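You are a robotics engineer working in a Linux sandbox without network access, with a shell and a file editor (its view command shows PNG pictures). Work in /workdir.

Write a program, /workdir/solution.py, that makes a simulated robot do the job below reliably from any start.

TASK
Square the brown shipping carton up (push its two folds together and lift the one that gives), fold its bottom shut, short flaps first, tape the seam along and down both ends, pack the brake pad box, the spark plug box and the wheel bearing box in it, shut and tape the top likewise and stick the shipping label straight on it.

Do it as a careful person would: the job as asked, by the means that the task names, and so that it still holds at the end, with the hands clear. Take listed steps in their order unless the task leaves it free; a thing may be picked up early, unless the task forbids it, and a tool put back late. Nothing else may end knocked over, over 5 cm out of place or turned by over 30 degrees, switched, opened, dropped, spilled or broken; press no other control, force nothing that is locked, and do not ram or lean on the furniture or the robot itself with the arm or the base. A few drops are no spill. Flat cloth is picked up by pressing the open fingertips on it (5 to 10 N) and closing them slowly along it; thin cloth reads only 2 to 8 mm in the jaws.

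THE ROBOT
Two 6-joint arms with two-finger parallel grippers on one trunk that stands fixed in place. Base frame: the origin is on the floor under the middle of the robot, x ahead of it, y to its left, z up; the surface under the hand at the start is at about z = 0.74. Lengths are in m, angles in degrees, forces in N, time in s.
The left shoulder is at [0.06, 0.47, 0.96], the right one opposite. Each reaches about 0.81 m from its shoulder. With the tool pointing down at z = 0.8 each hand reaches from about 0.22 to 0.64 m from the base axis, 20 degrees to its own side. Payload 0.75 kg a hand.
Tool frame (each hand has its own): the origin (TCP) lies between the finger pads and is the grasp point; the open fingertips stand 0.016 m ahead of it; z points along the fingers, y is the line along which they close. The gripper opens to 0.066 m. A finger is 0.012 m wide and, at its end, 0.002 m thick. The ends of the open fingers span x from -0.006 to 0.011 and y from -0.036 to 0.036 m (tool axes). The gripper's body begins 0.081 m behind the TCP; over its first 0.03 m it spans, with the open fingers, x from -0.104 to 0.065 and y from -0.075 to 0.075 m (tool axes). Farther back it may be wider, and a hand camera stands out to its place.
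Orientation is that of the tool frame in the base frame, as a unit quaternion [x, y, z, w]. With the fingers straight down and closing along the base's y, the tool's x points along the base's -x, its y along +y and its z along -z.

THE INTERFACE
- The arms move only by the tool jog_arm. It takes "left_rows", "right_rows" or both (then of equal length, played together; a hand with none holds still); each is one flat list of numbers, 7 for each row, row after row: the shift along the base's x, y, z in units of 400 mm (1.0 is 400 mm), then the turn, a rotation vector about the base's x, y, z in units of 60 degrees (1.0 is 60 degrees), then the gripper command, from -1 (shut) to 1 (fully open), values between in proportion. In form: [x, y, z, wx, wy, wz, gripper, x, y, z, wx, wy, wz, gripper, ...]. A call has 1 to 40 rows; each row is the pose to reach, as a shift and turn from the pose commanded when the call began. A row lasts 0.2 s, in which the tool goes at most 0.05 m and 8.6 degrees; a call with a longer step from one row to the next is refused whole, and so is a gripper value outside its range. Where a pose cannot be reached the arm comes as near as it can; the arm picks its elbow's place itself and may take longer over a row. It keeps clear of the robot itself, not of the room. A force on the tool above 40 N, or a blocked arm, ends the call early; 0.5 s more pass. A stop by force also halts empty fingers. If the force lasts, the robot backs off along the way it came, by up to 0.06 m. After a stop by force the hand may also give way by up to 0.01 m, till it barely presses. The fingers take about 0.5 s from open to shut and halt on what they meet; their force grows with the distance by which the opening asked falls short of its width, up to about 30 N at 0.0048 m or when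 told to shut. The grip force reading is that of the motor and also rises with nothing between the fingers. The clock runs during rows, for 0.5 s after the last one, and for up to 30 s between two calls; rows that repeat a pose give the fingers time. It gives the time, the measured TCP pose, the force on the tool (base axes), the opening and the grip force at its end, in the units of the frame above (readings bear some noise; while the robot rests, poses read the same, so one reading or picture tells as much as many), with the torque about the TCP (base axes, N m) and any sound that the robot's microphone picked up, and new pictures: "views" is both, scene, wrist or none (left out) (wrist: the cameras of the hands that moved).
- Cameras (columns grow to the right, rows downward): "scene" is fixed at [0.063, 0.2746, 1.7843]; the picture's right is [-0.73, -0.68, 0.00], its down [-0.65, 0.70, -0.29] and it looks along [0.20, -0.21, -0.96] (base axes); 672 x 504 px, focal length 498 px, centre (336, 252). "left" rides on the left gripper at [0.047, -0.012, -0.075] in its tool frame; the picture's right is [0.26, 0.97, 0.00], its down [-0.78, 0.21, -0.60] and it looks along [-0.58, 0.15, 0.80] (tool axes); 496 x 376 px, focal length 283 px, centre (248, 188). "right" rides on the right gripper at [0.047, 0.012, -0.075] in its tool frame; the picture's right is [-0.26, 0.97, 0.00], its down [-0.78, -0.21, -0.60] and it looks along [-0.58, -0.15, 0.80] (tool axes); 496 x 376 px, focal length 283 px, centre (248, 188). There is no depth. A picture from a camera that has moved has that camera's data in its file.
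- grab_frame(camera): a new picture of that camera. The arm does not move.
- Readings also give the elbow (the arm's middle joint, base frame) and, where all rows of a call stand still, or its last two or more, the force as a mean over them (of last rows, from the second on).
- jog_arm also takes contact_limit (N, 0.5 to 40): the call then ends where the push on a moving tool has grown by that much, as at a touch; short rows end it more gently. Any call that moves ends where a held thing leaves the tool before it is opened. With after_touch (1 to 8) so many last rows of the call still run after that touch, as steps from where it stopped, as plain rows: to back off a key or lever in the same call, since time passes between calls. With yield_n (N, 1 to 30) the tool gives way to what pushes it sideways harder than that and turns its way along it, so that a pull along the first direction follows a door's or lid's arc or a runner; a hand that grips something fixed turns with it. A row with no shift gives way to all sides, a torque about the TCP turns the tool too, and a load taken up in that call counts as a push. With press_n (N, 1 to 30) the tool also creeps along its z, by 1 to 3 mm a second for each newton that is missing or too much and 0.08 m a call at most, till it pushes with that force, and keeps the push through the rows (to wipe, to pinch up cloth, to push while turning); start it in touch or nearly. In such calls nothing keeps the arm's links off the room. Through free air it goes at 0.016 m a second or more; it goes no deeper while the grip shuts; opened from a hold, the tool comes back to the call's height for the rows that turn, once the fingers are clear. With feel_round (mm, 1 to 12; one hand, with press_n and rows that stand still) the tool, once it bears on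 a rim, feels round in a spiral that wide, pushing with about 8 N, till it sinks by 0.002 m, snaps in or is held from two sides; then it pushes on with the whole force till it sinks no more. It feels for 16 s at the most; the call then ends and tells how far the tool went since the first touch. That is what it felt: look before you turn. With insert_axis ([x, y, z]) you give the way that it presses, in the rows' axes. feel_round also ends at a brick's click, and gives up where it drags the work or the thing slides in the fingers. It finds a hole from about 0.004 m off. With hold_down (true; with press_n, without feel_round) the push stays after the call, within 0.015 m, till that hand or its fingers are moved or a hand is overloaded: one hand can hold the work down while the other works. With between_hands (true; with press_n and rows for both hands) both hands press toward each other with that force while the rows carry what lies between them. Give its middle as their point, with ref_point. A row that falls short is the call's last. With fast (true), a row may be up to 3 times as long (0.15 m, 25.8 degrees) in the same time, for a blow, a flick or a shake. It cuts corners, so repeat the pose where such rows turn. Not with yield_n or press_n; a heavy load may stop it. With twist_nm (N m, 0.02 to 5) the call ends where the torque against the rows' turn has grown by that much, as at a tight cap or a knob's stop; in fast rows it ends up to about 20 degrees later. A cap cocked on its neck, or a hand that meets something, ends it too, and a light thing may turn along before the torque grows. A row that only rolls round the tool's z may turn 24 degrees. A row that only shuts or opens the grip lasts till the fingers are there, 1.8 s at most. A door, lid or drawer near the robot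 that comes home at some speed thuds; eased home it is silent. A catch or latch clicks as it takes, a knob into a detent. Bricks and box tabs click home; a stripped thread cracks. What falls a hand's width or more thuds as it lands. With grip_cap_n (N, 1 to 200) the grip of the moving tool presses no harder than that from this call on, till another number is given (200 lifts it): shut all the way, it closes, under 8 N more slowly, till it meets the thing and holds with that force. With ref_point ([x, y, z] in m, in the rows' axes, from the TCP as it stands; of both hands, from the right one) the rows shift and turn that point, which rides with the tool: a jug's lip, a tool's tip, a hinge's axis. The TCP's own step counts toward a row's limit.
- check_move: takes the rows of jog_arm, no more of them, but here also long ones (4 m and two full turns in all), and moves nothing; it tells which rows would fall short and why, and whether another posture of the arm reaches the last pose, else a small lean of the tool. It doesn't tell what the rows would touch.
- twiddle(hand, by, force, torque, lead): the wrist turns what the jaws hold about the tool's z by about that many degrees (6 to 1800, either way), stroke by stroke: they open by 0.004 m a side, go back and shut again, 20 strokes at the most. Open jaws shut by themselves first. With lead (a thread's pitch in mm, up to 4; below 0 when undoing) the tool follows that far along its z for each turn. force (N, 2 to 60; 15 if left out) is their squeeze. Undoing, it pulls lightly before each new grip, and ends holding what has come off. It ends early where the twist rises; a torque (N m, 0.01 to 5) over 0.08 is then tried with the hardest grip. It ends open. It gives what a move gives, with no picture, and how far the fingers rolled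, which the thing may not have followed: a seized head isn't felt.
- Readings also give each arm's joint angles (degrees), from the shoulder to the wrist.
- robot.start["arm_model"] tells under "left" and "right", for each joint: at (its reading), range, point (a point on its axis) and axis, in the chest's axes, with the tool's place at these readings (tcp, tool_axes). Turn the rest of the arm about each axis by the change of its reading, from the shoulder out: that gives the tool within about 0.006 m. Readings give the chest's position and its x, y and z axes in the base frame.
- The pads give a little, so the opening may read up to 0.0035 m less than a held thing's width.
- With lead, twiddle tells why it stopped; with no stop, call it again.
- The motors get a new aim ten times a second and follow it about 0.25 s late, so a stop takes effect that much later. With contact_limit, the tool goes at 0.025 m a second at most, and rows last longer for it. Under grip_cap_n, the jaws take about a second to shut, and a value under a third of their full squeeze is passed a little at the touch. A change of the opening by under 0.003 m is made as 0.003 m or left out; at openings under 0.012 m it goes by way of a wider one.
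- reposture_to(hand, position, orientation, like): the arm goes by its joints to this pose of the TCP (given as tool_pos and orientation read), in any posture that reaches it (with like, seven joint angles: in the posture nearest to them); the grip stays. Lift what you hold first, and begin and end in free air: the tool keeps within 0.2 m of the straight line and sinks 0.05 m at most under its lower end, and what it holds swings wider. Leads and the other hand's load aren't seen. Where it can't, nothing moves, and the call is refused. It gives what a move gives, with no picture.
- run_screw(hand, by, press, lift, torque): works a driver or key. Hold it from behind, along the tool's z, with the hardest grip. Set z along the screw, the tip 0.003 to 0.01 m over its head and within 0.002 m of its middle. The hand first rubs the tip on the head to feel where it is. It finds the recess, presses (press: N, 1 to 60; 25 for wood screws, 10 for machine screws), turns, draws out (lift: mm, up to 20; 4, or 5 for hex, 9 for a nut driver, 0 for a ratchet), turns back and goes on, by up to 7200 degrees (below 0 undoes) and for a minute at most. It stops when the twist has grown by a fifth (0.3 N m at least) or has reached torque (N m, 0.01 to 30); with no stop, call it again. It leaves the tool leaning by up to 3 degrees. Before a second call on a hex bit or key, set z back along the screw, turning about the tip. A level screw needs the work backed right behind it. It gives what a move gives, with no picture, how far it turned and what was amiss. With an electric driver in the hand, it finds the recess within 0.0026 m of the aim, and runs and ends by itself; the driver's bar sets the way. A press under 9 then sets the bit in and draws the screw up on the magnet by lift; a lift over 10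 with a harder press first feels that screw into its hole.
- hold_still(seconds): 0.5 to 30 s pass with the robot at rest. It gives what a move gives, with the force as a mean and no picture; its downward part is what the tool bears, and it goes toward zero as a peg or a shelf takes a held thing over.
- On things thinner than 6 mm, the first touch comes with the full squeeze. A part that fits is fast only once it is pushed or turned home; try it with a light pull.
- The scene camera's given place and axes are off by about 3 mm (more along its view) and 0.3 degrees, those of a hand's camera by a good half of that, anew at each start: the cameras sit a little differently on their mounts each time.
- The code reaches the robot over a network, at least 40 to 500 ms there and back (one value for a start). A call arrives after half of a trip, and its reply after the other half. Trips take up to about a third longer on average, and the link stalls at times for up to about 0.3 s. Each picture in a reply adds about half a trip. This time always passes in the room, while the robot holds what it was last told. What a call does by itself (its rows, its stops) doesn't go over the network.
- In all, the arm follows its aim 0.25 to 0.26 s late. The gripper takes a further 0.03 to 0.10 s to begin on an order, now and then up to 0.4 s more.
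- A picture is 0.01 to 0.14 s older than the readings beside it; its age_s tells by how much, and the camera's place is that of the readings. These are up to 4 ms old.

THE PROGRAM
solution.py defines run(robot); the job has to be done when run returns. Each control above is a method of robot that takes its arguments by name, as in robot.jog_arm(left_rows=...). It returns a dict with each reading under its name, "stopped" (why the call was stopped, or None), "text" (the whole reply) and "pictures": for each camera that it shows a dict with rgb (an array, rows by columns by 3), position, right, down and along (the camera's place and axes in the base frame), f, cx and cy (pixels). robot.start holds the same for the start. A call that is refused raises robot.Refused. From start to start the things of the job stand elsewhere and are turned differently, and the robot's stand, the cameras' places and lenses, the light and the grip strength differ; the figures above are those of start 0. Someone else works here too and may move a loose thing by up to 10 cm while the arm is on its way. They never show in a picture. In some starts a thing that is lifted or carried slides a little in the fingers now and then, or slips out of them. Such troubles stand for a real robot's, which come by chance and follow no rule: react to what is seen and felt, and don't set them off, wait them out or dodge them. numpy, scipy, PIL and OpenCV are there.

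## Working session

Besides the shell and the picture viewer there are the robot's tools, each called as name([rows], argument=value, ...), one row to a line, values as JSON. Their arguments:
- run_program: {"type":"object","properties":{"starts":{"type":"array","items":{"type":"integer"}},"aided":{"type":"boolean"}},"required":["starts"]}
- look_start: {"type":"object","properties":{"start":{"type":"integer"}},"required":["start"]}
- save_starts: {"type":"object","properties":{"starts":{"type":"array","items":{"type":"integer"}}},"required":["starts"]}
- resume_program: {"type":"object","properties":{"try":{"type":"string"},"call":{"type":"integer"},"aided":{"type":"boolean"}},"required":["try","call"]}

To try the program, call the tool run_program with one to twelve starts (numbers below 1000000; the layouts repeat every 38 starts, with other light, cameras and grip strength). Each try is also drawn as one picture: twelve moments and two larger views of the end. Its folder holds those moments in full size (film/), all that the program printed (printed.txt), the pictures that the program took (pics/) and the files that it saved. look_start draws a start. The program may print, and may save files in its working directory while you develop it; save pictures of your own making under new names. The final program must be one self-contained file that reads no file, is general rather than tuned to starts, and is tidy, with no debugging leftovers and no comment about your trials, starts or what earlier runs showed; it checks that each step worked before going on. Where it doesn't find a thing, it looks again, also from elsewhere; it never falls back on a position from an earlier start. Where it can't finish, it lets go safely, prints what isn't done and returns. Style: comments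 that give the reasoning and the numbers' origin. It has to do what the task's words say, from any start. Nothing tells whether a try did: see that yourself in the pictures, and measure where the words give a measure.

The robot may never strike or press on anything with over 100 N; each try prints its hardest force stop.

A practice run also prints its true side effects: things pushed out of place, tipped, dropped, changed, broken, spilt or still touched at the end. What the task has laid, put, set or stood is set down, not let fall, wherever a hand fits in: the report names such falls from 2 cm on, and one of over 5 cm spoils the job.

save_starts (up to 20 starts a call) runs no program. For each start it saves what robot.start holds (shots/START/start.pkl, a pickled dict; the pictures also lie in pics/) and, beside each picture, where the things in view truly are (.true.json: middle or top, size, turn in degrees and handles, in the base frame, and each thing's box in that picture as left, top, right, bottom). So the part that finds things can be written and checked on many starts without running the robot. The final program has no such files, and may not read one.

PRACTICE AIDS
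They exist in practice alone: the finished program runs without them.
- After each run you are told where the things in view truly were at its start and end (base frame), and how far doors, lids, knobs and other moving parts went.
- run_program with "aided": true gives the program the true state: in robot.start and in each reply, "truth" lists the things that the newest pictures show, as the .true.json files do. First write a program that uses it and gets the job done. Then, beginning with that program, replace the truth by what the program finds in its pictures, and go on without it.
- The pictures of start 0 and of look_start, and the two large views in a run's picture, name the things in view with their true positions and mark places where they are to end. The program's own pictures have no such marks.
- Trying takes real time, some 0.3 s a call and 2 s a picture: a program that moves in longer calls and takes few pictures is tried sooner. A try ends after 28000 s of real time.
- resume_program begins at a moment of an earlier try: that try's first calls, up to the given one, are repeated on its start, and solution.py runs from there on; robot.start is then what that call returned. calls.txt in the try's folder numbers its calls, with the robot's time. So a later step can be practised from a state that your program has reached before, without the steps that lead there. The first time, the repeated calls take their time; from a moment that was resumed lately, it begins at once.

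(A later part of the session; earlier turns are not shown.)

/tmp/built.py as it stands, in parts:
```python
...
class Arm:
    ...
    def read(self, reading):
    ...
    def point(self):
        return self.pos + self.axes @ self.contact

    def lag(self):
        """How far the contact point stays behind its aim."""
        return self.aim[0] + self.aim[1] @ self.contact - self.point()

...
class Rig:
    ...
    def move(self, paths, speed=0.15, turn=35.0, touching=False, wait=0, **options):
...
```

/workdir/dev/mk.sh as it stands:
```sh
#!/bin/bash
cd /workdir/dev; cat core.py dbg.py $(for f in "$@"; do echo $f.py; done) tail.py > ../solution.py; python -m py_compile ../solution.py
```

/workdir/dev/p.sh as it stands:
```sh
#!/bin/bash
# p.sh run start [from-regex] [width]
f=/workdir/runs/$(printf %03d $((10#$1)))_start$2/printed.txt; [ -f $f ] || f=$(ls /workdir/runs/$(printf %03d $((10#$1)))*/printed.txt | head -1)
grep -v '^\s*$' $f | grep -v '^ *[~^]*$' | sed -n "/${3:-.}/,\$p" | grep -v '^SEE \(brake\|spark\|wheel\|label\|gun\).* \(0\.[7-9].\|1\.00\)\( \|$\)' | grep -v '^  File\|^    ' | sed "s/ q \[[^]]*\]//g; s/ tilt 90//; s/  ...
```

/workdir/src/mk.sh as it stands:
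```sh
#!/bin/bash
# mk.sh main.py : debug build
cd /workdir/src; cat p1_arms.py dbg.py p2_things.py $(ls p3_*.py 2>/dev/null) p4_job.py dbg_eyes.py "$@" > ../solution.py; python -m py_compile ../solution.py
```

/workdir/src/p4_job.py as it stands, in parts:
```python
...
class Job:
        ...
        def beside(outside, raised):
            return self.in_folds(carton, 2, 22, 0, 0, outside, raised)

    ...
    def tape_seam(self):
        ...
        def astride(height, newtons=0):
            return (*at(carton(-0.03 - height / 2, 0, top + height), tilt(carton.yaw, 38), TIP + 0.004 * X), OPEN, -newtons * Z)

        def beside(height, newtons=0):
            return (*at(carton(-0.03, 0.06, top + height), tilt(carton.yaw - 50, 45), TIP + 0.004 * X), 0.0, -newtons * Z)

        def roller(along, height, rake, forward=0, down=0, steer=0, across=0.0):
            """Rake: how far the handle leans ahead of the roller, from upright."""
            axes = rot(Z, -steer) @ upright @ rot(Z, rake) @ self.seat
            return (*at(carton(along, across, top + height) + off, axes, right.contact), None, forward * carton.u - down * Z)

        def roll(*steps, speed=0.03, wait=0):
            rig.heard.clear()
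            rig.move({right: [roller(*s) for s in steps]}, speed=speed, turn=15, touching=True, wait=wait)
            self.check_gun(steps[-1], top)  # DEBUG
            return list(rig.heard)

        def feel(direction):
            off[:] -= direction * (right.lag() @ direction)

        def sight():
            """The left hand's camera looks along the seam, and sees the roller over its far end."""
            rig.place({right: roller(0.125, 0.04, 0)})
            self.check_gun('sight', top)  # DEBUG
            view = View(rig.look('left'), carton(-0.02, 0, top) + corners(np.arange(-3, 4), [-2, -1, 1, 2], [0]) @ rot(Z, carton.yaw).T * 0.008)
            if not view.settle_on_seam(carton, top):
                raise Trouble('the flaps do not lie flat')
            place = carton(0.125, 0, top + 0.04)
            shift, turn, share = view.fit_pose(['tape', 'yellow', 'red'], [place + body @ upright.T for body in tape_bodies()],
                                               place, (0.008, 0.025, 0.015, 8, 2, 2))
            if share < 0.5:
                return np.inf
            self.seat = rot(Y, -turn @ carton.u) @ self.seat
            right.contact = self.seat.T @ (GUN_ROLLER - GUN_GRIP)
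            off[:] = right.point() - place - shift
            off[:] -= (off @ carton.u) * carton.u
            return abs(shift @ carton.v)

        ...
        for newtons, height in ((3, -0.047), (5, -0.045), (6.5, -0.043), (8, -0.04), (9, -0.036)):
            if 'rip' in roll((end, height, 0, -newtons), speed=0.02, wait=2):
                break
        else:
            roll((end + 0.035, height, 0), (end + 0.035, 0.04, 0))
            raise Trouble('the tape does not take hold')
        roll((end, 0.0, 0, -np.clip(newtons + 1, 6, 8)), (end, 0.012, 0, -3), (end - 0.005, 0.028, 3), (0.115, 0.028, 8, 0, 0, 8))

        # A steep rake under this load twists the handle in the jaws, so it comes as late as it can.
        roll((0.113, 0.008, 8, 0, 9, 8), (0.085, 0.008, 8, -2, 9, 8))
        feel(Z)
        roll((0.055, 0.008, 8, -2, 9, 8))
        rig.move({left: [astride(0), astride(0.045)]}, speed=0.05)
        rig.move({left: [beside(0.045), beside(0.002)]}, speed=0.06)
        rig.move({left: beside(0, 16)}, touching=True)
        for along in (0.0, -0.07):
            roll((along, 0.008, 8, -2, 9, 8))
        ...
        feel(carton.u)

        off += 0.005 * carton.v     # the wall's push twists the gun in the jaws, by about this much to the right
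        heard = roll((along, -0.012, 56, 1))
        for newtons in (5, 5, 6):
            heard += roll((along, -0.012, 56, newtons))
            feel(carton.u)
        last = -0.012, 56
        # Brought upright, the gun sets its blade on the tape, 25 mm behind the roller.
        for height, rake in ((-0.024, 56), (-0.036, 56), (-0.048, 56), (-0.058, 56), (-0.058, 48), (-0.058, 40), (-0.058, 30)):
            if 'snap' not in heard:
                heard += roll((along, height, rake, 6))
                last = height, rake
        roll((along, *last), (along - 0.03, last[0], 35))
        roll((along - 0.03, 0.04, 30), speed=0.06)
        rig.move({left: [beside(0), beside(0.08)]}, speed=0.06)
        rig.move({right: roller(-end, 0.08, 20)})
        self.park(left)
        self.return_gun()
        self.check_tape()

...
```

```bash
cd /workdir && cat src/p2_things.py src/p3_eyes.py
```

```text
# ------------------------------------------------------------------ the things

# The carton, measured in pictures: half the distances between its hinges, the height of its
# walls, the depth of its flaps and the thickness of its board.
HALF_LONG, HALF_WIDE, WALL, FLAP, BOARD = 0.120, 0.085, 0.101, 0.086, 0.004
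# Heights of the long flaps' hinges while it stands on its open top flaps, and on its shut bottom.
BOTTOM_UP, UPRIGHT = TABLE + FLAP + WALL + 0.0005, TABLE + WALL + 0.002
FLOOR = TABLE + 2 * BOARD
BOXES = {'brake pad box': (0.082, 0.052, 0.030), 'spark plug box': (0.088, 0.044, 0.024),
         'wheel bearing box': (0.054, 0.054, 0.024)}
FLAT_SPAN, FLAT_DEPTH = HALF_LONG + HALF_WIDE, WALL / 2 + FLAP     # half its size while it lies flat
LABEL, FEEDER, FEEDER_BEHIND = (0.114, 0.076), (0.118, 0.120, 0.075), 0.026
# The tape gun lies on its side plate. Its frame: x from the handle to the head, z up.
GUN_MIDDLE = TABLE + 0.029
GUN_GRIP, GUN_ROLLER, GUN_WEIGHT = np.array([-0.042, -0.017, -0.002]), np.array([0.1415, -0.0485, 0]), 3.3
GUN_HUB, HUB_RADIUS, ROLL_RADIUS, ROLLER_RADIUS, TAPE_WIDTH = np.array([0.037, 0.008]), 0.037, 0.055, 0.012, 0.048


class Spot:
    """Where a thing stands: its middle and the azimuth of its length. Called with distances
    along it and across it and a height, it gives that point."""

    def __init__(self, centre, yaw):
        self.centre, self.yaw = np.array([centre[0], centre[1], 0.0]), yaw
        self.u, self.v = heading(yaw), heading(yaw + 90)

    def __call__(self, along, across, height):
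        return self.centre + along * self.u + across * self.v + height * Z

    def __repr__(self):  # DEBUG
        return f'({self.centre[0]:.4f},{self.centre[1]:.4f},{self.yaw:.1f})'  # DEBUG

    def moved(self, along, across=0.0, turn=0.0):
        return Spot(self(along, across, 0), self.yaw + turn)

    def toward(self, other, share):
        return Spot(self.centre + share * (other.centre - self.centre), self.yaw + share * (other.yaw - self.yaw))

    def facing(self, yaw, period=180):
        """The same place, named by that one of its equal turns which is nearest to yaw."""
        return Spot(self.centre, yaw + wrap(self.yaw - yaw, period))


def on_flap(carton, out, hinge, angle, radius, gap=BOARD):
    """A point just outside the flap on the side toward out, and the flap's normal there.
    The angle counts inward from upright. The short flaps hinge one board lower."""
    short = abs(out @ carton.u) > 0.5
    normal = sin(angle) * Z + cos(angle) * out
    point = carton(0, 0, hinge - BOARD * short) + (HALF_LONG if short else HALF_WIDE) * out
    return point + radius * (cos(angle) * Z - sin(angle) * out) + gap * normal, normal


def corners(x, y, z):
    return np.array(np.meshgrid(x, y, z)).reshape(3, -1).T


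def hand_shape(opening):
    """Points on the hand, in the tool frame: the tapering fingers, their rail, the motor and
    the two lumps beside it."""
    fingers = [corners([-0.006 - 0.25 * b, 0.002, 0.009 + 0.25 * b], np.outer([-1, 1], [opening / 2, opening / 2 + 0.003 + 0.42 * b]),
                       [TIP[2] - b]) for b in np.linspace(0, 0.07, 6)]
    return np.vstack(fingers + [corners([-0.025, 0, 0.025], np.linspace(-0.075, 0.075, 7), [-0.081, -0.106]),
                                corners([-0.104, -0.082, -0.06], [-0.021, 0.021], [-0.105, -0.135]),
                                corners([0.037, 0.062], [-0.025, 0, 0.025], [-0.065, -0.088]),
                                corners([-0.032, 0.032], [-0.032, 0.032], [-0.14, -0.18, -0.225])])


class Block:
    """A box-shaped obstacle."""

    def __init__(self, spot, length, width, top, foot=TABLE):
        self.middle = spot(0, 0, (top + foot) / 2)
        self.axes = np.c_[spot.u, spot.v, Z]
        self.half = np.array([length, width, top - foot]) / 2

    def distance(self, points):
        """From the nearest of these points; below zero inside."""
        beyond = np.abs((points - self.middle) @ self.axes) - self.half
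        return (np.linalg.norm(np.maximum(beyond, 0), axis=-1) + np.minimum(beyond.max(axis=-1), 0)).min()


# The robot's own platform ends at x = 0.16 and z = 0.83, and the robot keeps its hands 21 mm off it.
PLATFORM = Block(Spot((-0.119, 0), 0), 0.6, 1.6, 0.845)


def blocks(name, spot):
    """The room that a thing takes up."""
    if name in BOXES:
        return [Block(spot, *BOXES[name][:2], TABLE + BOXES[name][2])]
    if name == 'label':
        return [Block(spot, *LABEL, TABLE + FEEDER[2], TABLE + FEEDER[2] - 0.002),
                Block(spot.moved(FEEDER_BEHIND), *FEEDER[:2], TABLE + FEEDER[2])]
    top = 2 * GUN_MIDDLE - TABLE
    return [Block(spot.moved(-0.089, -0.017), 0.128, 0.024, GUN_MIDDLE + 0.013), Block(spot.moved(0.12, -0.03), 0.07, 0.066, top)] + [
        Block(spot.moved(*GUN_HUB, turn), 0.104, 0.058, top) for turn in (0, 60, 120)]


def clearance(points, obstacles):
    return min(block.distance(points) for block in obstacles)


def hand_points(pos, axes, opening=OPEN, *_):
    return pos + hand_shape(opening) @ axes.T


# ------------------------------------------------------------------ seeing

# Colours as the logarithms of red over green, blue over green and green, less those of the green
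# table. That takes out the light and each camera's cast. Read off pictures of the things.
TONES = {'table': [(0, 0, 0), (0, 0, -0.8)], 'card': [(0.43, -0.08, -0.15), (0.42, -0.06, -0.8)], 'tape': [(0.63, -0.36, -0.3)],
         'red': [(1.15, 0.14, -0.8), (0.7, 0.2, -0.2)], 'yellow': [(0.36, -0.95, 0.3), (0.28, -0.5, 0.2)],
         'blue': [(-0.3, 0.8, -0.5), (0.0, 0.55, -0.1)], 'white': [(0.21, 0.24, 0.5)], 'dark': [(0.2, 0.28, -0.8)]}
BOX_COLOURS = {'brake pad box': 'red', 'spark plug box': 'yellow', 'wheel bearing box': 'blue'}


class View:
    """A picture, sorted by colour, with its camera. Where it shows too little of the table,
    some points on the card have to be given."""

    def __init__(self, picture, card=None):
        self.eye = np.array(picture['position'], float)
        self.axes = np.array([picture[k] for k in ('right', 'down', 'along')], float)
        self.focal, self.middle = picture['f'], np.array([picture['cx'], picture['cy']]) - 0.5
        logs = np.log(cv2.GaussianBlur(np.asarray(picture['rgb'], np.float32), (0, 0), 0.7) + 4)
        tone = np.dstack([logs[..., 0] - logs[..., 1], logs[..., 2] - logs[..., 1], logs[..., 1]])
        if card is None:
            sample = tone[::4, ::4].reshape(-1, 3)
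            sample = sample[sample[:, 2] > 3.6]
            green = sample[:, 0] + 0.5 * sample[:, 1] + 0.5 * np.abs(sample[:, 1] - sample[:, 0] + 0.16)
            table = np.median(sample[green < np.percentile(green, 12)], axis=0)
            for _ in range(2):
                table = np.median(sample[np.linalg.norm(sample[:, :2] - table[:2], axis=1) < 0.12], axis=0)
        else:
            table = np.median([self.sample(tone[..., k], card) for k in range(3)], axis=1) - TONES['card'][0]
        self.tone = tone - table
        self.rgb = np.asarray(picture['rgb'])  # DEBUG
        self.unlike = {name: np.min([np.linalg.norm((self.tone - t) * [1, 1, 0.25], axis=2) for t in tones], axis=0)
                       for name, tones in TONES.items()}

    def mask(self, *names):
        """For each pixel, from 0 to 1, how far it has one of these colours rather than another."""
        own = np.min([self.unlike[n] for n in names], axis=0)
        other = np.min([d for n, d in self.unlike.items() if n not in names], axis=0)
        return np.clip(0.5 + (other - own) / 0.3, 0, 1).astype(np.float32)

    def pixels(self, points):
        seen = (points - self.eye) @ self.axes.T
        return self.middle + self.focal * seen[..., :2] / np.maximum(seen[..., 2:], 0.01)

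    def sample(self, mask, points):
        return lookup(mask, self.pixels(points))

    def plan(self, mask, spot, along, across, height):
        """The mask as seen from straight above, on a grid of distances from a spot."""
        return self.sample(mask, spot(0, 0, height) + np.multiply.outer(along, spot.u)[:, None] + np.multiply.outer(across, spot.v))

    def search(self, parts, turns):
        """The spot at which a thing matches best, and how well, from 0 to 1. Each part is a mask,
        the height at which it lies, and a function that tells whether a place is on it or in the
        margin round it (1 and -1)."""
        step, origin = 0.005, Spot((0, 0), 0)
        xs, ys = np.arange(0.1, 0.85, step), np.arange(-0.7, 0.7, step)
        plans = [self.plan(mask, origin, xs, ys, height) for mask, height, _ in parts]
        x, y = np.mgrid[-56:57, -56:57] * step
        best = -np.inf, None
        for yaw in turns:
            score = 0
            for plan, (_, _, shape) in zip(plans, parts):
                kernel = shape(x * cos(yaw) + y * sin(yaw), y * cos(yaw) - x * sin(yaw))
                kernel = (kernel > 0) / np.sum(kernel > 0) - (kernel < 0) / max(np.sum(kernel < 0), 1)
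                score = score + cv2.filter2D(plan, -1, kernel, borderType=cv2.BORDER_CONSTANT) / len(parts)
            i, j = np.unravel_index(score.argmax(), score.shape)
            best = max(best, (score[i, j], Spot((xs[i], ys[j]), yaw)), key=lambda b: b[0])
        return best[::-1]

    def outline(self, bodies, hidden=np.zeros(3)):
        """Points on the outline of convex bodies, each given by its corners: the two corners
        that a point lies between, how far along, and the outward normal in the picture.
        The side that faces in the direction hidden is left out."""
        cover, rows, first = np.zeros(self.tone.shape[:2], np.float32), [], 0
        for body in bodies:
            seen = self.pixels(body)
            hull = cv2.convexHull(seen.astype(np.float32), returnPoints=False)[:, 0]
            cv2.fillConvexPoly(cover, np.int32(np.clip(seen[hull], -2000, 2000) * 16), 1, shift=4)
            for a, b in zip(hull, np.roll(hull, 1)):
                run = seen[b] - seen[a]
                count = min(int(np.linalg.norm(run) / 2.5), 40)
                for share in (np.arange(count) + 0.5) / max(count, 1):
                    normal = unit([run[1], -run[0]])
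                    normal *= np.sign(normal @ (seen[a] - seen.mean(axis=0)))
                    rows.append((first + a, first + b, share, *normal, *(seen[a] + share * run + 2 * normal)))
            first += len(body)
        rows = np.array(rows).reshape(-1, 7)
        rows = rows[(lookup(1 - cover, rows[:, 5:]) > 0.5) & (rows[:, 3:5] @ self.axes[:2] @ hidden < 0.3)]
        return rows[:, 0].astype(int), rows[:, 1].astype(int), rows[:, 2:3], rows[:, 3:5]

    def fit(self, mask, bodies, guess, spread, reach, **options):
        """Shift the figures of bodies(*figures) till the outline lies on the mask's edges. Spread is
        how far each figure may be off; reach, in m, how far edges are sought at first. Gives the
        figures and the share of the outline that was found where it should be."""
        figures, guess, spread = np.array(guess, float), np.array(guess, float), np.array(spread, float)
        scale = self.focal / np.linalg.norm(np.vstack(bodies(*figures)).mean(axis=0) - self.eye)
        for window in np.geomspace(max(reach * scale, 3), 2.5, 6):
            a, b, share, normals = self.outline(bodies(*figures), **options)
            if len(a) < 10:
                return figures, 0.0

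            def places(figures):
                points = np.vstack(bodies(*figures))
                return self.pixels(points[a] + share * (points[b] - points[a]))

            offsets, now = np.arange(-window - 2, window + 2.1, 0.25), places(figures)
            profile = lookup(mask, now[:, None] + offsets[:, None] * normals[:, None])
            step = ndimage.correlate1d(profile, np.r_[np.linspace(0, 1, 8), 0, np.linspace(-1, 0, 8)] / 4, axis=1)[:, 8:-8]
            found = offsets[8:-8][(step - 0.25 * np.abs(offsets[8:-8]) / window).argmax(axis=1)]
            good = step.max(axis=1) > 0.4
            edges = now + found[:, None] * normals

            def misses(figures):
                return np.r_[((places(figures) - edges) * normals).sum(axis=1)[good], (figures - guess) / spread]

            figures = optimize.least_squares(misses, figures, x_scale=spread, loss='cauchy', f_scale=window / 3, max_nfev=8).x
        return figures, np.sum(np.abs(misses(figures)[:-len(figures)]) < 1.5) / len(a)

    def best_line(self, image, ends, reach):
        """The line along which an image is greatest, up to reach pixels beside that between two
        points: a pixel on it, its normal, and the image's mean there."""
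        start, end = self.pixels(ends)
        normal, offsets = unit((end - start)[::-1] * [1, -1]), np.arange(-reach, reach + 1.0)[:, None]
        starts, stops = start + offsets * normal, end + offsets * normal
        score = np.mean([lookup(image, starts[:, None] * (1 - f) + stops * f) for f in np.linspace(0, 1, 50)], axis=0)
        i, j = np.unravel_index(score.argmax(), score.shape)
        return starts[i], unit((stops[j] - starts[i])[::-1] * [1, -1]), score[i, j]

    def settle_on_seam(self, carton, top):
        """Correct the pose of a camera that looks along the shut flaps, from the dark line of their
        seam and their far edge. Tells whether both were seen."""
        seam = np.array([carton(-0.05, 0, top), carton(0.05, 0, top)])
        edge = np.array([carton(HALF_LONG + 0.002, across, top) for across in (-0.045, 0.045)])
        card, away = self.mask('card', 'tape'), unit(np.diff(self.pixels(edge[0] + np.outer([0, 0.01], Z)), axis=0)[0])
        light = self.tone[..., 2].astype(np.float32)
        groove = np.minimum(cv2.morphologyEx(light, cv2.MORPH_BLACKHAT, np.ones((13, 13))), 0.6) * cv2.blur(card, (21, 21))
        rim = -np.tensordot(away[::-1], np.gradient(cv2.GaussianBlur(card, (0, 0), 1.5)), 1)
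        lines = [self.best_line(cv2.GaussianBlur(groove, (0, 0), 1), seam, 80), self.best_line(rim, edge, 50)]
        eye, axes, spread = self.eye, self.axes, np.array([0.008, 0.008, 0.003, 4, 4, 4])

        def misses(figures):
            self.eye, self.axes = eye + figures[:3], turned(axes.T, figures[3:]).T
            return np.hstack([(self.pixels(ends) - pixel) @ normal for ends, (pixel, normal, _) in zip((seam, edge), lines)] + [figures / spread])

        figures = optimize.least_squares(misses, np.zeros(6), x_scale=spread).x
        print('seam', np.round(figures[:3] * 1000), np.round(figures[3:], 1), np.round([l[2] for l in lines], 2))  # DEBUG
        return np.linalg.norm(misses(figures)) < 5 and lines[0][2] > 0.12 and lines[1][2] > 0.08

    def fit_pose(self, colours, bodies, point, spread, **options):
        """How far these bodies have to shift, and to turn about a point, to match the picture."""
        def moved(*figures):
            return [point + figures[:3] + (body - point) @ turned(np.eye(3), figures[3:]).T for body in bodies]

        mask, best = self.mask(*colours), (None, -1)
        for first in [np.zeros(3)] + [0.022 * heading(a) for a in range(0, 360, 60)]:
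            best = max(best, self.fit(mask, moved, np.r_[first, 0, 0, 0], spread, 0.02, **options), key=lambda fit: fit[1])
            if best[1] > 0.78:
                break
        figures, share = best
        print('close', np.round(figures[:3] * 1000), np.round(figures[3:], 1), round(share, 2))  # DEBUG
        keep(self, moved(*figures))  # DEBUG
        return figures[:3], figures[3:], share * (np.linalg.norm(figures[:3]) < 0.05)


def lookup(image, pixels):
    return ndimage.map_coordinates(image, np.moveaxis(pixels[..., ::-1], -1, 0), order=1)


def oblong(length, width, margin, along=0.0, across=0.0):
    def shape(x, y):
        beyond = np.maximum(np.abs(x - along) - length / 2, np.abs(y - across) - width / 2)
        return 2 * (beyond < 0) - 1 * (beyond < margin)
    return shape


def ring(inner, outer):
    def shape(x, y):
        radius = np.hypot(x - GUN_HUB[0], y - GUN_HUB[1])
        return 1 * ((radius >= inner) & (radius < outer))
    return shape


def cuboid(spot, length, width, foot, top):
    return spot.centre + corners([-length / 2, length / 2], [-width / 2, width / 2], [foot, top]) @ rot(Z, spot.yaw).T


def lying_bodies(x, y, yaw, corner):
    """The carton on its side. The spot is the middle of the wall that lies on the table."""
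    spot, rise = Spot((x, y), yaw), 2 * HALF_WIDE * (cos(corner) * X + sin(corner) * Z)
    base = corners([-HALF_LONG, HALF_LONG], [-FLAT_DEPTH, FLAT_DEPTH], [TABLE + BOARD])
    base[:, 0] += np.sign(base[:, 0]) * max(BOARD * sin(corner), 0.001)
    return [spot.centre + np.vstack([base - BOARD * sin(corner) * Z, base + rise + BOARD * sin(corner) * Z]) @ rot(Z, yaw).T]


def carton_bodies(spot, corner, hinge, short, long):
    """The four walls down to the table, and the upper flaps at their angles from upright."""
    side, end = spot.u, heading(spot.yaw + corner)
    bodies = []
    for out, half, run, length, angle, top in ((side, HALF_LONG, end, HALF_WIDE, short, hinge - BOARD),
                                               (end, HALF_WIDE, side, HALF_LONG, long, hinge)):
        for sign in (-1, 1):
            crease = spot(0, 0, top) + sign * (half + BOARD) * out + np.outer([-1, 1], (length + 0.002) * run)
            bodies += [np.vstack([crease, crease + (TABLE - top) * Z]),
                       np.vstack([crease, crease + FLAP * (cos(angle) * Z - sin(angle) * sign * out)])]
    return bodies


def gun_bodies(x, y, yaw, rise=0.0):
    """The red parts of the gun: its handle and the hub of its roll."""
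    spot = Spot((x, y), yaw)
    hub = np.array([spot(GUN_HUB[0] + HUB_RADIUS * cos(a), GUN_HUB[1] + HUB_RADIUS * sin(a), 0.796) for a in range(0, 360, 20)])
    return [cuboid(spot.moved(-0.089, -0.017), 0.128, 0.022, GUN_MIDDLE - 0.014, GUN_MIDDLE + 0.014) + rise * Z, hub + rise * Z]


def tape_bodies():
    """The roll, the tape that runs from it, and the roller, in the gun's frame from the roller."""
    def drum(centre, radius):
        return np.array([np.r_[centre[:2], z] + radius * heading(a) for a in range(0, 360, 15) for z in (-TAPE_WIDTH / 2, TAPE_WIDTH / 2)])

    roller = drum(GUN_ROLLER, ROLLER_RADIUS)
    return [body - GUN_ROLLER for body in (drum(GUN_HUB, ROLL_RADIUS), np.vstack([roller, drum(GUN_HUB + 0.05 * heading(45)[:2], 0.005)]))]


def find_lying(view):
    """The carton on its side, the angle between its walls, and how much of its outline fits."""
    card, best = view.mask('card'), (None, None, -1)
    for corner in (2, 30, 60, 90, 115):
        rise, run = 2 * HALF_WIDE * sin(corner), 2 * HALF_WIDE * cos(corner)
        shape = oblong(2 * HALF_LONG + abs(run), 2 * FLAT_DEPTH, 0.025, run / 2)
        spot, _ = view.search([(card, TABLE + BOARD + rise / 2, shape)], range(-132, -47, 6))
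        (x, y, yaw, found), share = view.fit(card, lying_bodies, (*spot.centre[:2], spot.yaw, corner), (0.03, 0.03, 10, 1 + corner / 4), 0.03)
        best = max(best, (Spot((x, y), yaw), max(found, 2), share), key=lambda b: b[2])
        if share > 0.82:
            break
    keep(view, lying_bodies(*best[0].centre[:2], best[0].yaw, best[1]))  # DEBUG
    return best


def find_standing(view, near, hinge, flaps):
    """The standing carton, the angle between its walls, and how much of its outline fits."""
    card, best = view.mask('card', 'tape'), (None, None, -1)

    def bodies(x, y, yaw, corner, long):
        return carton_bodies(Spot((x, y), yaw), corner, hinge, flaps[0], long)

    for along, across, turn in [(0, 0, 0), (0, 0, -20), (0, 0, 20), (0.05, 0, 0), (-0.05, 0, 0), (0, 0.05, 0), (0, -0.05, 0), (0, 0, -45), (0, 0, 45), (0, 0, 90)]:
        start = near.moved(along, across, turn)
        (x, y, yaw, corner, _), share = view.fit(card, bodies, (*start.centre[:2], start.yaw, 90, flaps[1]), (0.04, 0.04, 15, 12, 3), 0.04)
        best = max(best, (Spot((x, y), yaw), corner, share), key=lambda b: b[2])
        if best[2] > 0.8:
            break
    view.fitted = carton_bodies(best[0], best[1], hinge, *flaps)  # DEBUG
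    return best


def find_on_end(view, near):
    """The carton standing on an end wall, with its open top facing away from the robot."""
    def bodies(x, y, yaw, shear, flaps):
        spot = Spot((x, y), yaw)
        body = cuboid(spot.moved(flaps / 2), WALL + FLAP + BOARD + flaps, 2 * (HALF_WIDE + BOARD), TABLE, TABLE + 2 * (HALF_LONG + BOARD))
        return [body + shear * np.outer(body[:, 2] - TABLE - HALF_LONG, spot.v)]

    starts = [near.moved(along, 0, 12) for along in (0.03, -0.02, 0.08)]
    figures, share = max((view.fit(view.mask('card', 'tape'), bodies, (*start.centre[:2], start.yaw, 0, 0), (0.04, 0.04, 15, 0.05, 0.004), 0.04)
                          for start in starts), key=lambda fit: fit[1])
    keep(view, bodies(*figures)); print('on end', np.round(figures, 3), share)  # DEBUG
    return Spot(figures[:2], figures[2]), share


def taped(view, start, end, across):
    """The share of a narrow band between two points that shows the colour of tape."""
    band = np.linspace(start, end, 50)[:, None] + np.outer(np.linspace(-0.008, 0.008, 5), across)
    print('strip', np.mean(view.sample(view.mask('tape'), band) > 0.5))  # DEBUG
    return np.mean(view.sample(view.mask('tape'), band) > 0.5)


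def find_gun(view):
    red = view.mask('red')
    spot, match = view.search([(red, GUN_MIDDLE + 0.01, oblong(0.128, 0.026, 0.015, -0.089, -0.017)), (red, 0.796, ring(0, 0.035)),
                               (view.mask('tape'), 0.796, ring(0.041, 0.055))], range(-180, 180, 8))
    (x, y, yaw), share = view.fit(red, gun_bodies, (*spot.centre[:2], spot.yaw), (0.02, 0.02, 10), 0.012)
    return Spot((x, y), yaw), share * (match > 0.4)


def find_box(view, name):
    length, width, height = BOXES[name]
    own, printed = view.mask(BOX_COLOURS[name]), view.mask(BOX_COLOURS[name], 'white')
    spot, match = view.search([(own, TABLE + height, oblong(length, width, 0)), (printed, TABLE + height, oblong(length, width, 0.015)),
                               (view.mask('table'), TABLE + height, lambda x, y: 1 * (oblong(length, width, 0.02)(x, y) < 0))],
                              range(-90, 90, 10))
    (x, y, yaw), share = view.fit(printed, lambda x, y, yaw: [cuboid(Spot((x, y), yaw), length, width, TABLE, TABLE + height)],
                                  (*spot.centre[:2], spot.yaw), (0.02, 0.02, 15), 0.012)
    return Spot((x, y), yaw), share * (match > 0.4)


def find_label(view):
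    """Its yaw points from the end that stands out over the feeder to the other."""
    top, white = TABLE + FEEDER[2], view.mask('white')
    spot, match = view.search([(white, top, oblong(*LABEL, 0.02)), (view.mask('dark', 'white'), top, oblong(*FEEDER[:2], 0.03, FEEDER_BEHIND))],
                              range(-180, 180, 8))
    (x, y, yaw), share = view.fit(white, lambda x, y, yaw: [cuboid(Spot((x, y), yaw), *LABEL, top, top)],
                                  (*spot.centre[:2], spot.yaw), (0.02, 0.02, 10), 0.012)
    return Spot((x, y), yaw), share * (match > 0.4)


def find_thing(view, name):
    return find_gun(view) if name == 'gun' else find_label(view) if name == 'label' else find_box(view, name)


def find_table_edge(view):
    """The table's front edge runs along y."""
    xs = np.arange(0.1, 0.45, 0.002)
    green = view.plan(view.mask('table'), Spot((0, 0), 0), xs, np.arange(-0.55, 0.55, 0.005), TABLE).mean(axis=1)
    return xs[3 + (green[6:] - green[:-6]).argmax()]
```

```bash
cd /workdir && cat src/dbg.py src/dbg_eyes.py; cat dev/q.sh; cat /tmp/main.py
```

```text
# ---- debug helpers
import pickle, traceback
np.set_printoptions(linewidth=200, suppress=True, precision=4)
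CLIPS = []; SHOTS = []
def clips():
    if CLIPS:
        c = max(CLIPS, key=lambda c: np.abs(c[1] - c[2]).max())
        if np.abs(c[1] - c[2]).max() > 12: print('CLIP', len(CLIPS), c[0][0], c[1][3:].astype(int), c[2][3:].astype(int))
        CLIPS.clear()
def remark(r):
    rem = [l for l in r['text'].split('\n') if l and not l.startswith(('left_', 'right_', 'chest', 'time_s', 'left joints', 'right joints', 'stops so far', 'heard: rip', 'heard: snap'))]
    if rem: print('REMARK', r['time_s'], rem)
def short_names(r):
    return {t['name'].replace('brown shipping carton', 'C').replace(' flap', '').replace('bottom', 'bot').replace('C ', ''): t for t in r.get('truth', [])}
def truth(rig, cam='scene'):
    r = rig.robot.grab_frame(camera=cam); SHOTS.append((cam, np.asarray(r['pictures'][cam]['position']).tolist(), int(np.asarray(r['pictures'][cam]['rgb'], int).sum()), r.get('truth')))
    return short_names(r)
def corner(T):
    for k, f in (('left wall', 0), ('right wall', 0), ('back wall', 1)):
        if k in T: return 180 - T[k]['now'] if f else T[k]['now']
def state(rig, cam='scene', names=(), T=None):
    T = T or truth(rig, cam); c = T.get('C', {})
    print('  t', rig.time, 'ang', corner(T), c.get('centre'), 'yaw', c.get('yaw'), 'tilt', c.get('tilt'), {k: round(v['now']) for k, v in sorted(T.items()) if k.endswith(('top', 'bot')) and abs(v['now']) > 2},
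          [(k[:5], v.get('centre'), v.get('yaw'), v.get('tilt')) for k, v in T.items() if any(n in k for n in names)] or '')
    return T
def show(*arms):
    for a in arms: print(' ', a.name[0], 'lag', np.round(a.lag() * 1000).astype(int), 'F', np.round(a.force).astype(int), 'at', np.round(a.point(), 3), 'q', np.round(a.joints).astype(int), end='')
    print()
def resumed(rig):
    for a in rig.arms:
        if rig.robot.start[a.name + '_grasp_force'] > 8: a.grip = 0
def guarded(f):
    def run(robot):
        try: f(robot)
        except Exception: print(traceback.format_exc()[-900:])
        pickle.dump(SHOTS, open('truths.pkl', 'wb')); print('\n' * 3 + ' ' * 3000)
    return run
def _check(self, what, cam='scene', *names):
    print('--', what, end=' '); show(*self.arms); state(self.rig, cam, names)
def _check_gun(self, what, top):
    c, R = self.carton, self.right; T = truth(self.rig); g = T.get('red tape gun'); F = np.c_[c.u, c.v, Z]
    G = R.axes @ self.seat.T; I = lambda x: ' '.join('%d' % round(v) for v in x); true = ''
    mid = [np.array(T[k]['centre']) + 0.122 * c.u * np.sign((c.centre - T[k]['centre']) @ c.u) for k in ('left wall', 'right wall') if k in T]
    if mid: self.mid = mid[0] * [1, 1, 0]
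    mid = getattr(self, 'mid', c.centre)
    if g:
        d = unit(np.array(g['centre']) - g['handles'][0]); z = G[:, 2] * [1, 1, 0]; z = unit(z) * sin(g.get('tilt', 90)) + Z * cos(g.get('tilt', 90)); z = unit(z - d * (z @ d)); Gt = np.c_[d, np.cross(z, d), z] @ rot(Z, -10.3)
        true = 'TRUE %s psi %.0f hv %.0f t%d' % (I(1000 * (g['centre'] + Gt @ GUN_ROLLER - mid - top * Z) @ F), math.degrees(math.atan2(Gt[:, 0] @ c.u, -Gt[2, 0])), 1000 * (g['handles'][0] - mid) @ c.v, g.get('tilt', 0))
    print('--', what if isinstance(what, str) else I(np.array(what) * [1000, 1000, 1, 1, 1, 1, 1000][:len(what)]), '| rol', I(1000 * (R.point() - c(0, 0, top)) @ F), '| F', I(R.force @ F), '|',
          true, ('box ' + I(1000 * (mid - c.centre) @ F[:, :2])) * isinstance(what, str), 'w%.1f' % (1000 * R.width), ''.join(h[0] for h in self.rig.heard))
Job.check, Job.check_gun = _check, _check_gun
def face(d, o, a, b, w, h, px=0.0005):
    i, j = np.meshgrid(np.arange(w / px), np.arange(h / px)); P = o + i[..., None] * px * a + j[..., None] * px * b - d['position']
    z = P @ d['along']; return cv2.remap(np.ascontiguousarray(d['rgb']), (d['cx'] + d['f'] * (P @ d['right']) / z - 0.5).astype('f4'), (d['cy'] + d['f'] * (P @ d['down']) / z - 0.5).astype('f4'), cv2.INTER_CUBIC)
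KEPT = [0]
def keep(view, bodies):
    im = cv2.resize(view.rgb[..., ::-1], None, fx=2, fy=2, interpolation=cv2.INTER_CUBIC); P = np.vstack(bodies); a, b, t, n = view.outline(bodies)
    for p in view.pixels(P[a] + t * (P[b] - P[a])): cv2.circle(im, (int(2 * p[0] + 1), int(2 * p[1] + 1)), 1, (255, 255, 0), -1)
    if im.shape[1] > 1000:
        c = np.clip(np.int32(2 * view.pixels(P.mean(0))), [248, 188], [im.shape[1] - 248, im.shape[0] - 188]); im = im[c[1] - 188:c[1] + 188, c[0] - 248:c[0] + 248]
    else: im = cv2.resize(im, None, fx=0.5, fy=0.5, interpolation=cv2.INTER_AREA)
    KEPT[0] += 1; cv2.imwrite('fit%02d.jpg' % KEPT[0], im)
def _report(self, name, spot, share, corner_=None):
    T = short_names(self.rig.last); t = None; more = ''
    if name == 'carton':
        yaw = next((T[k]['yaw'] for k in ('C', 'inside') if k in T), None)
        for p, q in (('left wall', 'right wall'), ('C', 'back wall')):
            if p in T and q in T and yaw is not None: t = Spot((np.array(T[p]['centre']) + T[q]['centre']) / 2, yaw); break
        more = 'corner %.1f true %s' % (corner_, corner(T)) + ' ' + str({k: round(v['now']) for k, v in sorted(T.items()) if k.endswith(('top', 'bot')) and abs(v['now']) > 2})
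    elif name == 'lying':
        more = 'corner %.1f true %s' % (corner_, corner(T))
        if 'C' in T: t = Spot(T['C']['centre'], T['C']['yaw'])
    else:
        k = {'gun': 'red tape gun', 'label': 'shipping label'}.get(name, name)
        if k in T: t = Spot(T[k]['centre'], T[k]['yaw'] + 90 * (name == 'label'))
    print('SEE', name[:6], spot, '%.2f' % share, '' if t is None else 'err %.0f %.0f %.0f' % (*(1000 * (spot.centre - t.centre)[:2]), wrap(spot.yaw - t.yaw, 90)), more)
def _show_tape(self, view):
    c, top = self.carton, self.hinge + BOARD; KEPT[0] += 1
    cv2.imwrite('fit%02d.jpg' % KEPT[0], face(self.rig.last['pictures']['scene'], c(-0.2, 0.15, top), c.u, -c.v, 0.3968, 0.3008, 0.0008)[..., ::-1])
Job.report, Job.show_tape, Job.keep = _report, _show_tape, staticmethod(keep)
def do(job, first=0, last=99):
    for what, step in job.steps()[first:last]:
        print('=====', what, job.rig.time); step()
#!/bin/bash
# q.sh run start from [to] : like p.sh, joins the state line to its check line and drops long-flap detail
/workdir/dev/p.sh $1 $2 "${3:-.}" 400 | sed -n "1,/${4:-NEVER}/p" | awk '/^ t /{sub(/^ t [0-9.]+ ang/,""); printf " |%s\n",$0; open=0; next} {if(open) printf "\n"; printf "%s",$0; open=1} END{printf "\n"}' | grep -v '^-- ([0-8][0-9], 0\.06' | sed -E 's/ lag//g; s/ yaw//; s/ tilt 0//; s/ \{\}//; s/ bot:/B/g; s/ top:/T/g; s/\.0( |$)/\1/g; s/ true None//; s/([^0-9])0\.([0-9])/\1.\2/g' | cut -c1-${W:-170}
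@guarded
def run(robot):
    j = Job(robot); resumed(j.rig); j.survey(); j.carton = j.work
    do(j, 4, 14)
```

```bash
cd /workdir && ls runs | tail -12; for r in "084 14" "085 7"; do W=130 dev/q.sh $r "tape the bottom" "turn the carton" | grep -E '^--' | cut -c1-125; echo; done
```

```text
078_start7
079_start7
080_start7
081_start14
081_start7
082_start7
083_start7
084_start14
085_start7
086_start7
087_start7
088_start7
-- hover | rol 84 -111 84 | F 3 6 0 | TRUE 97 -102 75 psi -0 hv -120 t94 box -12 -1 
-- touch 6 | rol 86 -72 18 | F 4 6 5 | TRUE 90 -71 9 psi -0 hv -67 t90 box -7 -5 
-- 136 -49 0 -3 | rol 135 3 -42 | F 10 11 -1 | TRUE 140 5 -51 psi 0 hv 7 t90 
-- 136 -47 0 -5 | rol 132 3 -42 | F 5 0 -6 | TRUE 136 5 -51 psi 1 hv 8 t89 r
-- 136 -8 0 -6 | rol 121 9 13 | F 4 0 0 | TRUE 133 13 2 psi 3 hv 10 t91 rr
-- 136 2 0 -6 | rol 120 13 15 | F 10 11 3 | TRUE 131 11 4 psi 2 hv 11 t91 
-- 136 9 0 -6 | rol 115 17 19 | F 4 3 -3 | TRUE 107 21 9 psi -0 hv 16 t91 
-- 136 16 0 -6 | rol 96 24 21 | F 6 11 -1 | TRUE 101 27 13 psi -1 hv 18 t92 
-- 85 8 8 -3 9 | rol 70 5 18 | F 3 7 9 | TRUE 78 7 9 psi 8 hv 9 t90 r
-- 55 8 8 -3 9 | rol 41 4 17 | F 4 7 7 | TRUE 49 4 10 psi 8 hv 9 t89 r
-- 0 8 8 -2 9 | rol -9 1 17 | F 3 7 6 | TRUE -1 3 10 psi 8 hv 7 t89 r
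-- -50 8 8 -2 9 | rol -59 1 16 | F 2 7 6 | TRUE -49 3 9 psi 9 hv 6 t90 rr
-- -100 8 8 -2 9 | rol -109 -2 15 | F 1 -4 0 | TRUE -100 0 10 psi 8 hv 4 t90 r
-- -108 8 50 -1 3 | rol -119 -2 13 | F 5 -8 -7 | TRUE -105 5 16 psi 49 hv 2 t92 
-- -116 8 52 -1 5 | rol -127 -2 8 | F 5 -7 -6 | TRUE -112 3 12 psi 51 hv 2 t92 
-- -124 8 52 -1 5 | rol -135 -2 7 | F 5 -7 -6 | TRUE -121 5 11 psi 51 hv 2 t92 
-- -132 8 52 -1 5 | rol -142 -3 8 | F 6 -9 -6 | TRUE -129 4 11 psi 51 hv 1 t92 
-- -140 8 52 -1 5 | rol -151 -2 8 | F 6 -8 -7 | TRUE -136 4 12 psi 52 hv 0 t92 
-- -148 8 52 -1 5 | rol -159 -3 8 | F 6 -8 -7 | TRUE -145 4 11 psi 51 hv 0 t92 
-- -156 8 52 -1 5 | rol -166 -2 8 | F 6 -9 -5 | TRUE -153 4 11 psi 51 hv 1 t92 
-- -164 8 52 -1 5 | rol -174 -2 7 | F 7 -9 -6 | TRUE -160 3 11 psi 51 hv 0 t92 
-- -172 8 52 -1 5 | rol -182 -2 8 | F 7 -8 -7 | TRUE -170 4 11 psi 51 hv 1 t92 
-- -176 -12 55 0 1 | rol -178 -1 -1 | F -1 0 -2 | TRUE -165 7 3 psi 55 hv 1 t93 
-- -172 -12 56 5 1 | rol -146 2 2 | F 0 -2 -3 | TRUE -132 9 6 psi 57 hv 12 t93 
-- -172 -12 56 7 1 | rol -140 3 2 | F -13 9 0 | TRUE -128 8 4 psi 56 hv 7 t92 r
-- -172 -30 56 7 1 | rol -138 11 2 | F -14 8 6 | TRUE -128 7 4 psi 56 hv 8 t93 
-- -172 -45 56 7 1 | rol -139 15 -1 | F -13 3 11 | TRUE -128 6 4 psi 59 hv 12 t92 
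-- -172 -60 56 7 1 | rol -126 4 -45 | F -4 1 -3 | TRUE -138 -14 -59 psi 48 hv 19 t90 r
-- -172 -70 56 7 1 | rol -124 1 -58 | F -5 -1 -2 | TRUE -138 -14 -70 psi 48 hv 18 t90 
-- -172 -70 48 7 1 | rol -124 2 -60 | F -10 7 -5 | TRUE -137 -18 -69 psi 42 hv 18 t88 
-- -172 -70 40 7 1 | rol -129 4 -55 | F -11 8 -1 | TRUE -145 -16 -64 psi 34 hv 16 t87 
-- -172 -70 30 7 1 | rol -135 7 -51 | F -11 7 0 | TRUE -150 -15 -56 psi 24 hv 14 t87 
-- -202 -70 35 | rol -172 1 -56 | F 4 -8 -6 | TRUE -177 6 -62 psi 29 hv 5 t90 

-- hover | rol 85 -111 85 | F 3 2 -4 | TRUE 79 -107 94 psi -1 hv -136 t97 box 5 4 
-- touch -7 | rol 86 -72 5 | F 4 7 3 | TRUE 77 -73 9 psi -2 hv -72 t90 box 10 4 
-- 136 -49 0 -3 | rol 142 2 -55 | F 11 12 0 | TRUE 137 -1 -51 psi -0 hv 3 t89 
-- 136 -47 0 -5 | rol 132 3 -51 | F 0 -8 -9 | TRUE 137 0 -50 psi 3 hv 5 t88 r
-- 136 -8 0 -6 | rol 128 5 -6 | F -3 -12 -10 | TRUE 137 2 -5 psi 4 hv 5 t89 r
-- 136 2 0 -6 | rol 122 12 3 | F 2 -3 -7 | TRUE 134 7 3 psi 5 hv 7 t90 r
-- 136 9 0 -6 | rol 99 23 9 | F 0 -2 -8 | TRUE 89 18 12 psi -3 hv 14 t91 
-- 85 8 8 -3 9 | rol 71 9 9 | F 4 7 10 | TRUE 60 1 10 psi 5 hv 7 t89 r
-- 55 8 8 -3 9 | rol 40 8 9 | F 4 6 6 | TRUE 28 4 10 psi 4 hv 7 t89 r
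-- 0 8 8 -2 9 | rol -8 4 10 | F 3 7 8 | TRUE -22 -1 9 psi 4 hv 9 t87 rr
-- -50 8 8 -2 9 | rol -58 3 10 | F 2 3 5 | TRUE -70 -3 9 psi 5 hv 9 t87 r
-- -100 8 8 -2 9 | rol -115 -1 0 | F 0 -1 -3 | TRUE -130 -9 0 psi 4 hv 12 t85 r
-- -165 12 56 | rol -165 2 11 | F 9 -10 -7 | TRUE -168 -16 -1 psi 53 hv 11 t84 
-- round | rol -166 3 -27 | F -7 8 -3 | TRUE -169 -18 -40 psi 53 hv 11 t83 box 10 0 
-- -160 -22 56 5 | rol -133 2 -29 | F -6 8 -6 | TRUE -136 -19 -43 psi 53 hv 20 t83 
-- -160 -22 56 7 | rol -117 2 -30 | F -11 11 -3 | TRUE -137 -25 -58 psi 46 hv 16 t85 
-- -160 -35 56 7 | rol -113 2 -39 | F -14 10 -2 | TRUE -139 -35 -67 psi 45 hv 14 t87 s
-- -190 -35 35 | rol -144 2 -42 | F -6 10 -3 | TRUE -177 -32 -59 psi 26 hv 12 t84 
-- -190 40 30 | rol -144 -1 32 | F 3 -7 -9 | TRUE -178 -32 20 psi 21 hv 10 t84 
```

```bash
cd /workdir
python - <<'E'
import re
s=open('src/p4_job.py').read()
a=s.index("        # A steep rake under this load twists")
b=s.index("        # Brought upright, the gun sets")
c=s.index("        roll((along, *last), (along - 0.03")
d=s.index("        rig.move({left: [beside(0), beside(0.08)]}")
new='''        # Raked steeply under this load, the handle would twist in the jaws.
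        off += 0.004 * carton.v
        roll((0.113, 0.008, 8, 0, 9, 8), (0.085, 0.008, 8, -2, 9, 8))
        feel(Z)
        roll((0.055, 0.008, 8, -2, 9, 8))
        rig.move({left: [astride(0), astride(0.045)]}, speed=0.05)
        rig.move({left: [beside(0.045), beside(0.002)]}, speed=0.06)
        rig.move({left: beside(0, 16)}, touching=True)
        for along in (0.0, -0.05, -0.09):
            roll((along, 0.008, 8, -2, 9, 8))
            feel(Z)
        on_top = right.point()[2]
        for along in np.arange(-0.097, -0.15, -0.007):     # till it runs off the top
            roll((along, 0.007, 8, -1, 9, 8))
            if right.point()[2] < on_top - 0.006:
                break
        off += (along + 0.13) * carton.u - (right.lag() @ carton.u) * carton.u

        off += 0.008 * carton.v     # the wall's push twists the gun in the jaws, by about this much to the right
        roll((-0.135, 0.012, 8, 0, 0, 8), (-0.15, 0.012, 30), (-0.158, 0.008, 56))
        roll((-0.158, -0.008, 56))
        for newtons in (3, 4, 5, 6, 6):
            heard = roll((-end, -0.008, 56, newtons))
            feel(carton.u)
            if 'rip' in heard:
                break
        for height in (-0.018, -0.028, -0.038, -0.048, -0.058):
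            off += 0.002 * carton.v
            heard += roll((-end, height, 56, max(newtons, 5)))
            feel(carton.u)
        last, along = (height, 56), -end
        # Brought upright, the gun sets its blade on the tape, 25 mm behind the roller.
        for rake in (48, 40, 30):
            if 'snap' not in heard:
                heard += roll((along, height, rake, 6))
                last = height, rake
        roll((along, *last), (along - 0.03, last[0], 35))
        roll((along - 0.03, 0.04, 30), speed=0.06)
'''
s=s[:a]+new+s[d:]
s=s.replace("            off[:] -= (off @ carton.u) * carton.u\n","")
open('src/p4_job.py','w').write(s)
E
src/mk.sh /tmp/main.py
```

```text
(no output)
```

resume_program(try="081_start7", call=123, aided=true)

```text
start 7: the program ran to its end; ended at 644 s after 132 calls; force stops 0; side effects: none; picture: runs/089_start7/film.png
truly, at the start (base frame, m): brown shipping carton middle [0.458, 0.055, 0.742], turned -90.0 degrees; brake pad box middle [0.442, 0.303, 0.755], turned 40.0 degrees; brown shipping carton inside top [0.413, 0.055, 0.828], turned -90.0 degrees; spark plug box middle [0.332, 0.224, 0.752], turned 38.0 degrees; wheel bearing box middle [0.323, -0.34, 0.752], turned -84.0 degrees; shipping label middle [0.543, 0.305, 0.815], turned -90.0 degrees; brown shipping carton back bottom flap middle [0.364, -0.115, 0.752], turned to 0.0 degrees (shut 90.0, open 0.0); brown shipping carton back wall middle [0.458, -0.115, 0.752], turned to 178.0 degrees (shut 90.0, open 0.0); brown shipping carton front bottom flap middle [0.364, 0.055, 0.742], turned to 0.0 degrees (shut 90.0, open 0.0); brown shipping carton left bottom flap middle [0.368, 0.09, 0.749], turned to 0.0 degrees (shut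 90.0, open 0.0); brown shipping carton left wall middle [0.458, 0.09, 0.749], turned to 2.0 degrees (shut 90.0, open 0.0); brown shipping carton back top flap middle [0.552, -0.115, 0.752], turned to 0.0 degrees (shut 90.0, open 0.0); label feeder middle [0.569, 0.305, 0.777], turned -90.0 degrees; brown shipping carton left top flap middle [0.548, 0.09, 0.749], turned to 0.0 degrees (shut 90.0, open 0.0); brown shipping carton front top flap middle [0.552, 0.055, 0.742], turned to 0.0 degrees (shut 90.0, open 0.0); red tape gun middle [0.482, -0.381, 0.769], turned 10.0 degrees
truly, at the end (base frame, m): brown shipping carton middle [0.354, -0.081, 0.792], turned 165.0 degrees; brake pad box middle [0.442, 0.303, 0.755], turned 40.0 degrees; brown shipping carton inside top [0.376, 0.003, 0.748], turned 165.0 degrees; spark plug box middle [0.332, 0.224, 0.752], turned 38.0 degrees; wheel bearing box middle [0.323, -0.34, 0.752], turned -84.0 degrees; shipping label middle [0.543, 0.305, 0.815], turned -90.0 degrees
truly, parts that move: brown shipping carton back bottom flap turns from 90 (shut) to 0 (open) degrees: 0 at the start, 0 to 90.3 on the way, 90.2 at the end; brown shipping carton back wall turns from 90 (shut) to 0 (open) degrees: 178 at the start, 92.3 to 178 on the way, 92.3 at the end; brown shipping carton front bottom flap turns from 90 (shut) to 0 (open) degrees: 0 at the start, 0 to 90.3 on the way, 90.1 at the end; brown shipping carton left bottom flap turns from 90 (shut) to 0 (open) degrees: 0 at the start, 0 to 95.3 on the way, 91.9 at the end; brown shipping carton left wall turns from 90 (shut) to 0 (open) degrees: 2 at the start, 2 to 87.7 on the way, 87.7 at the end; brown shipping carton back top flap turns from 90 (shut) to 0 (open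) degrees: 0 at the start, 0 to 0 on the way, -0 at the end; brown shipping carton left top flap turns from 90 (shut) to 0 (open) degrees: 0 at the start, 0 to 1.5 on the way, 1.2 at the end; brown shipping carton front top flap turns from 90 (shut) to 0 (open) degrees: 0 at the start, 0 to 7.5 on the way, 1.5 at the end
```

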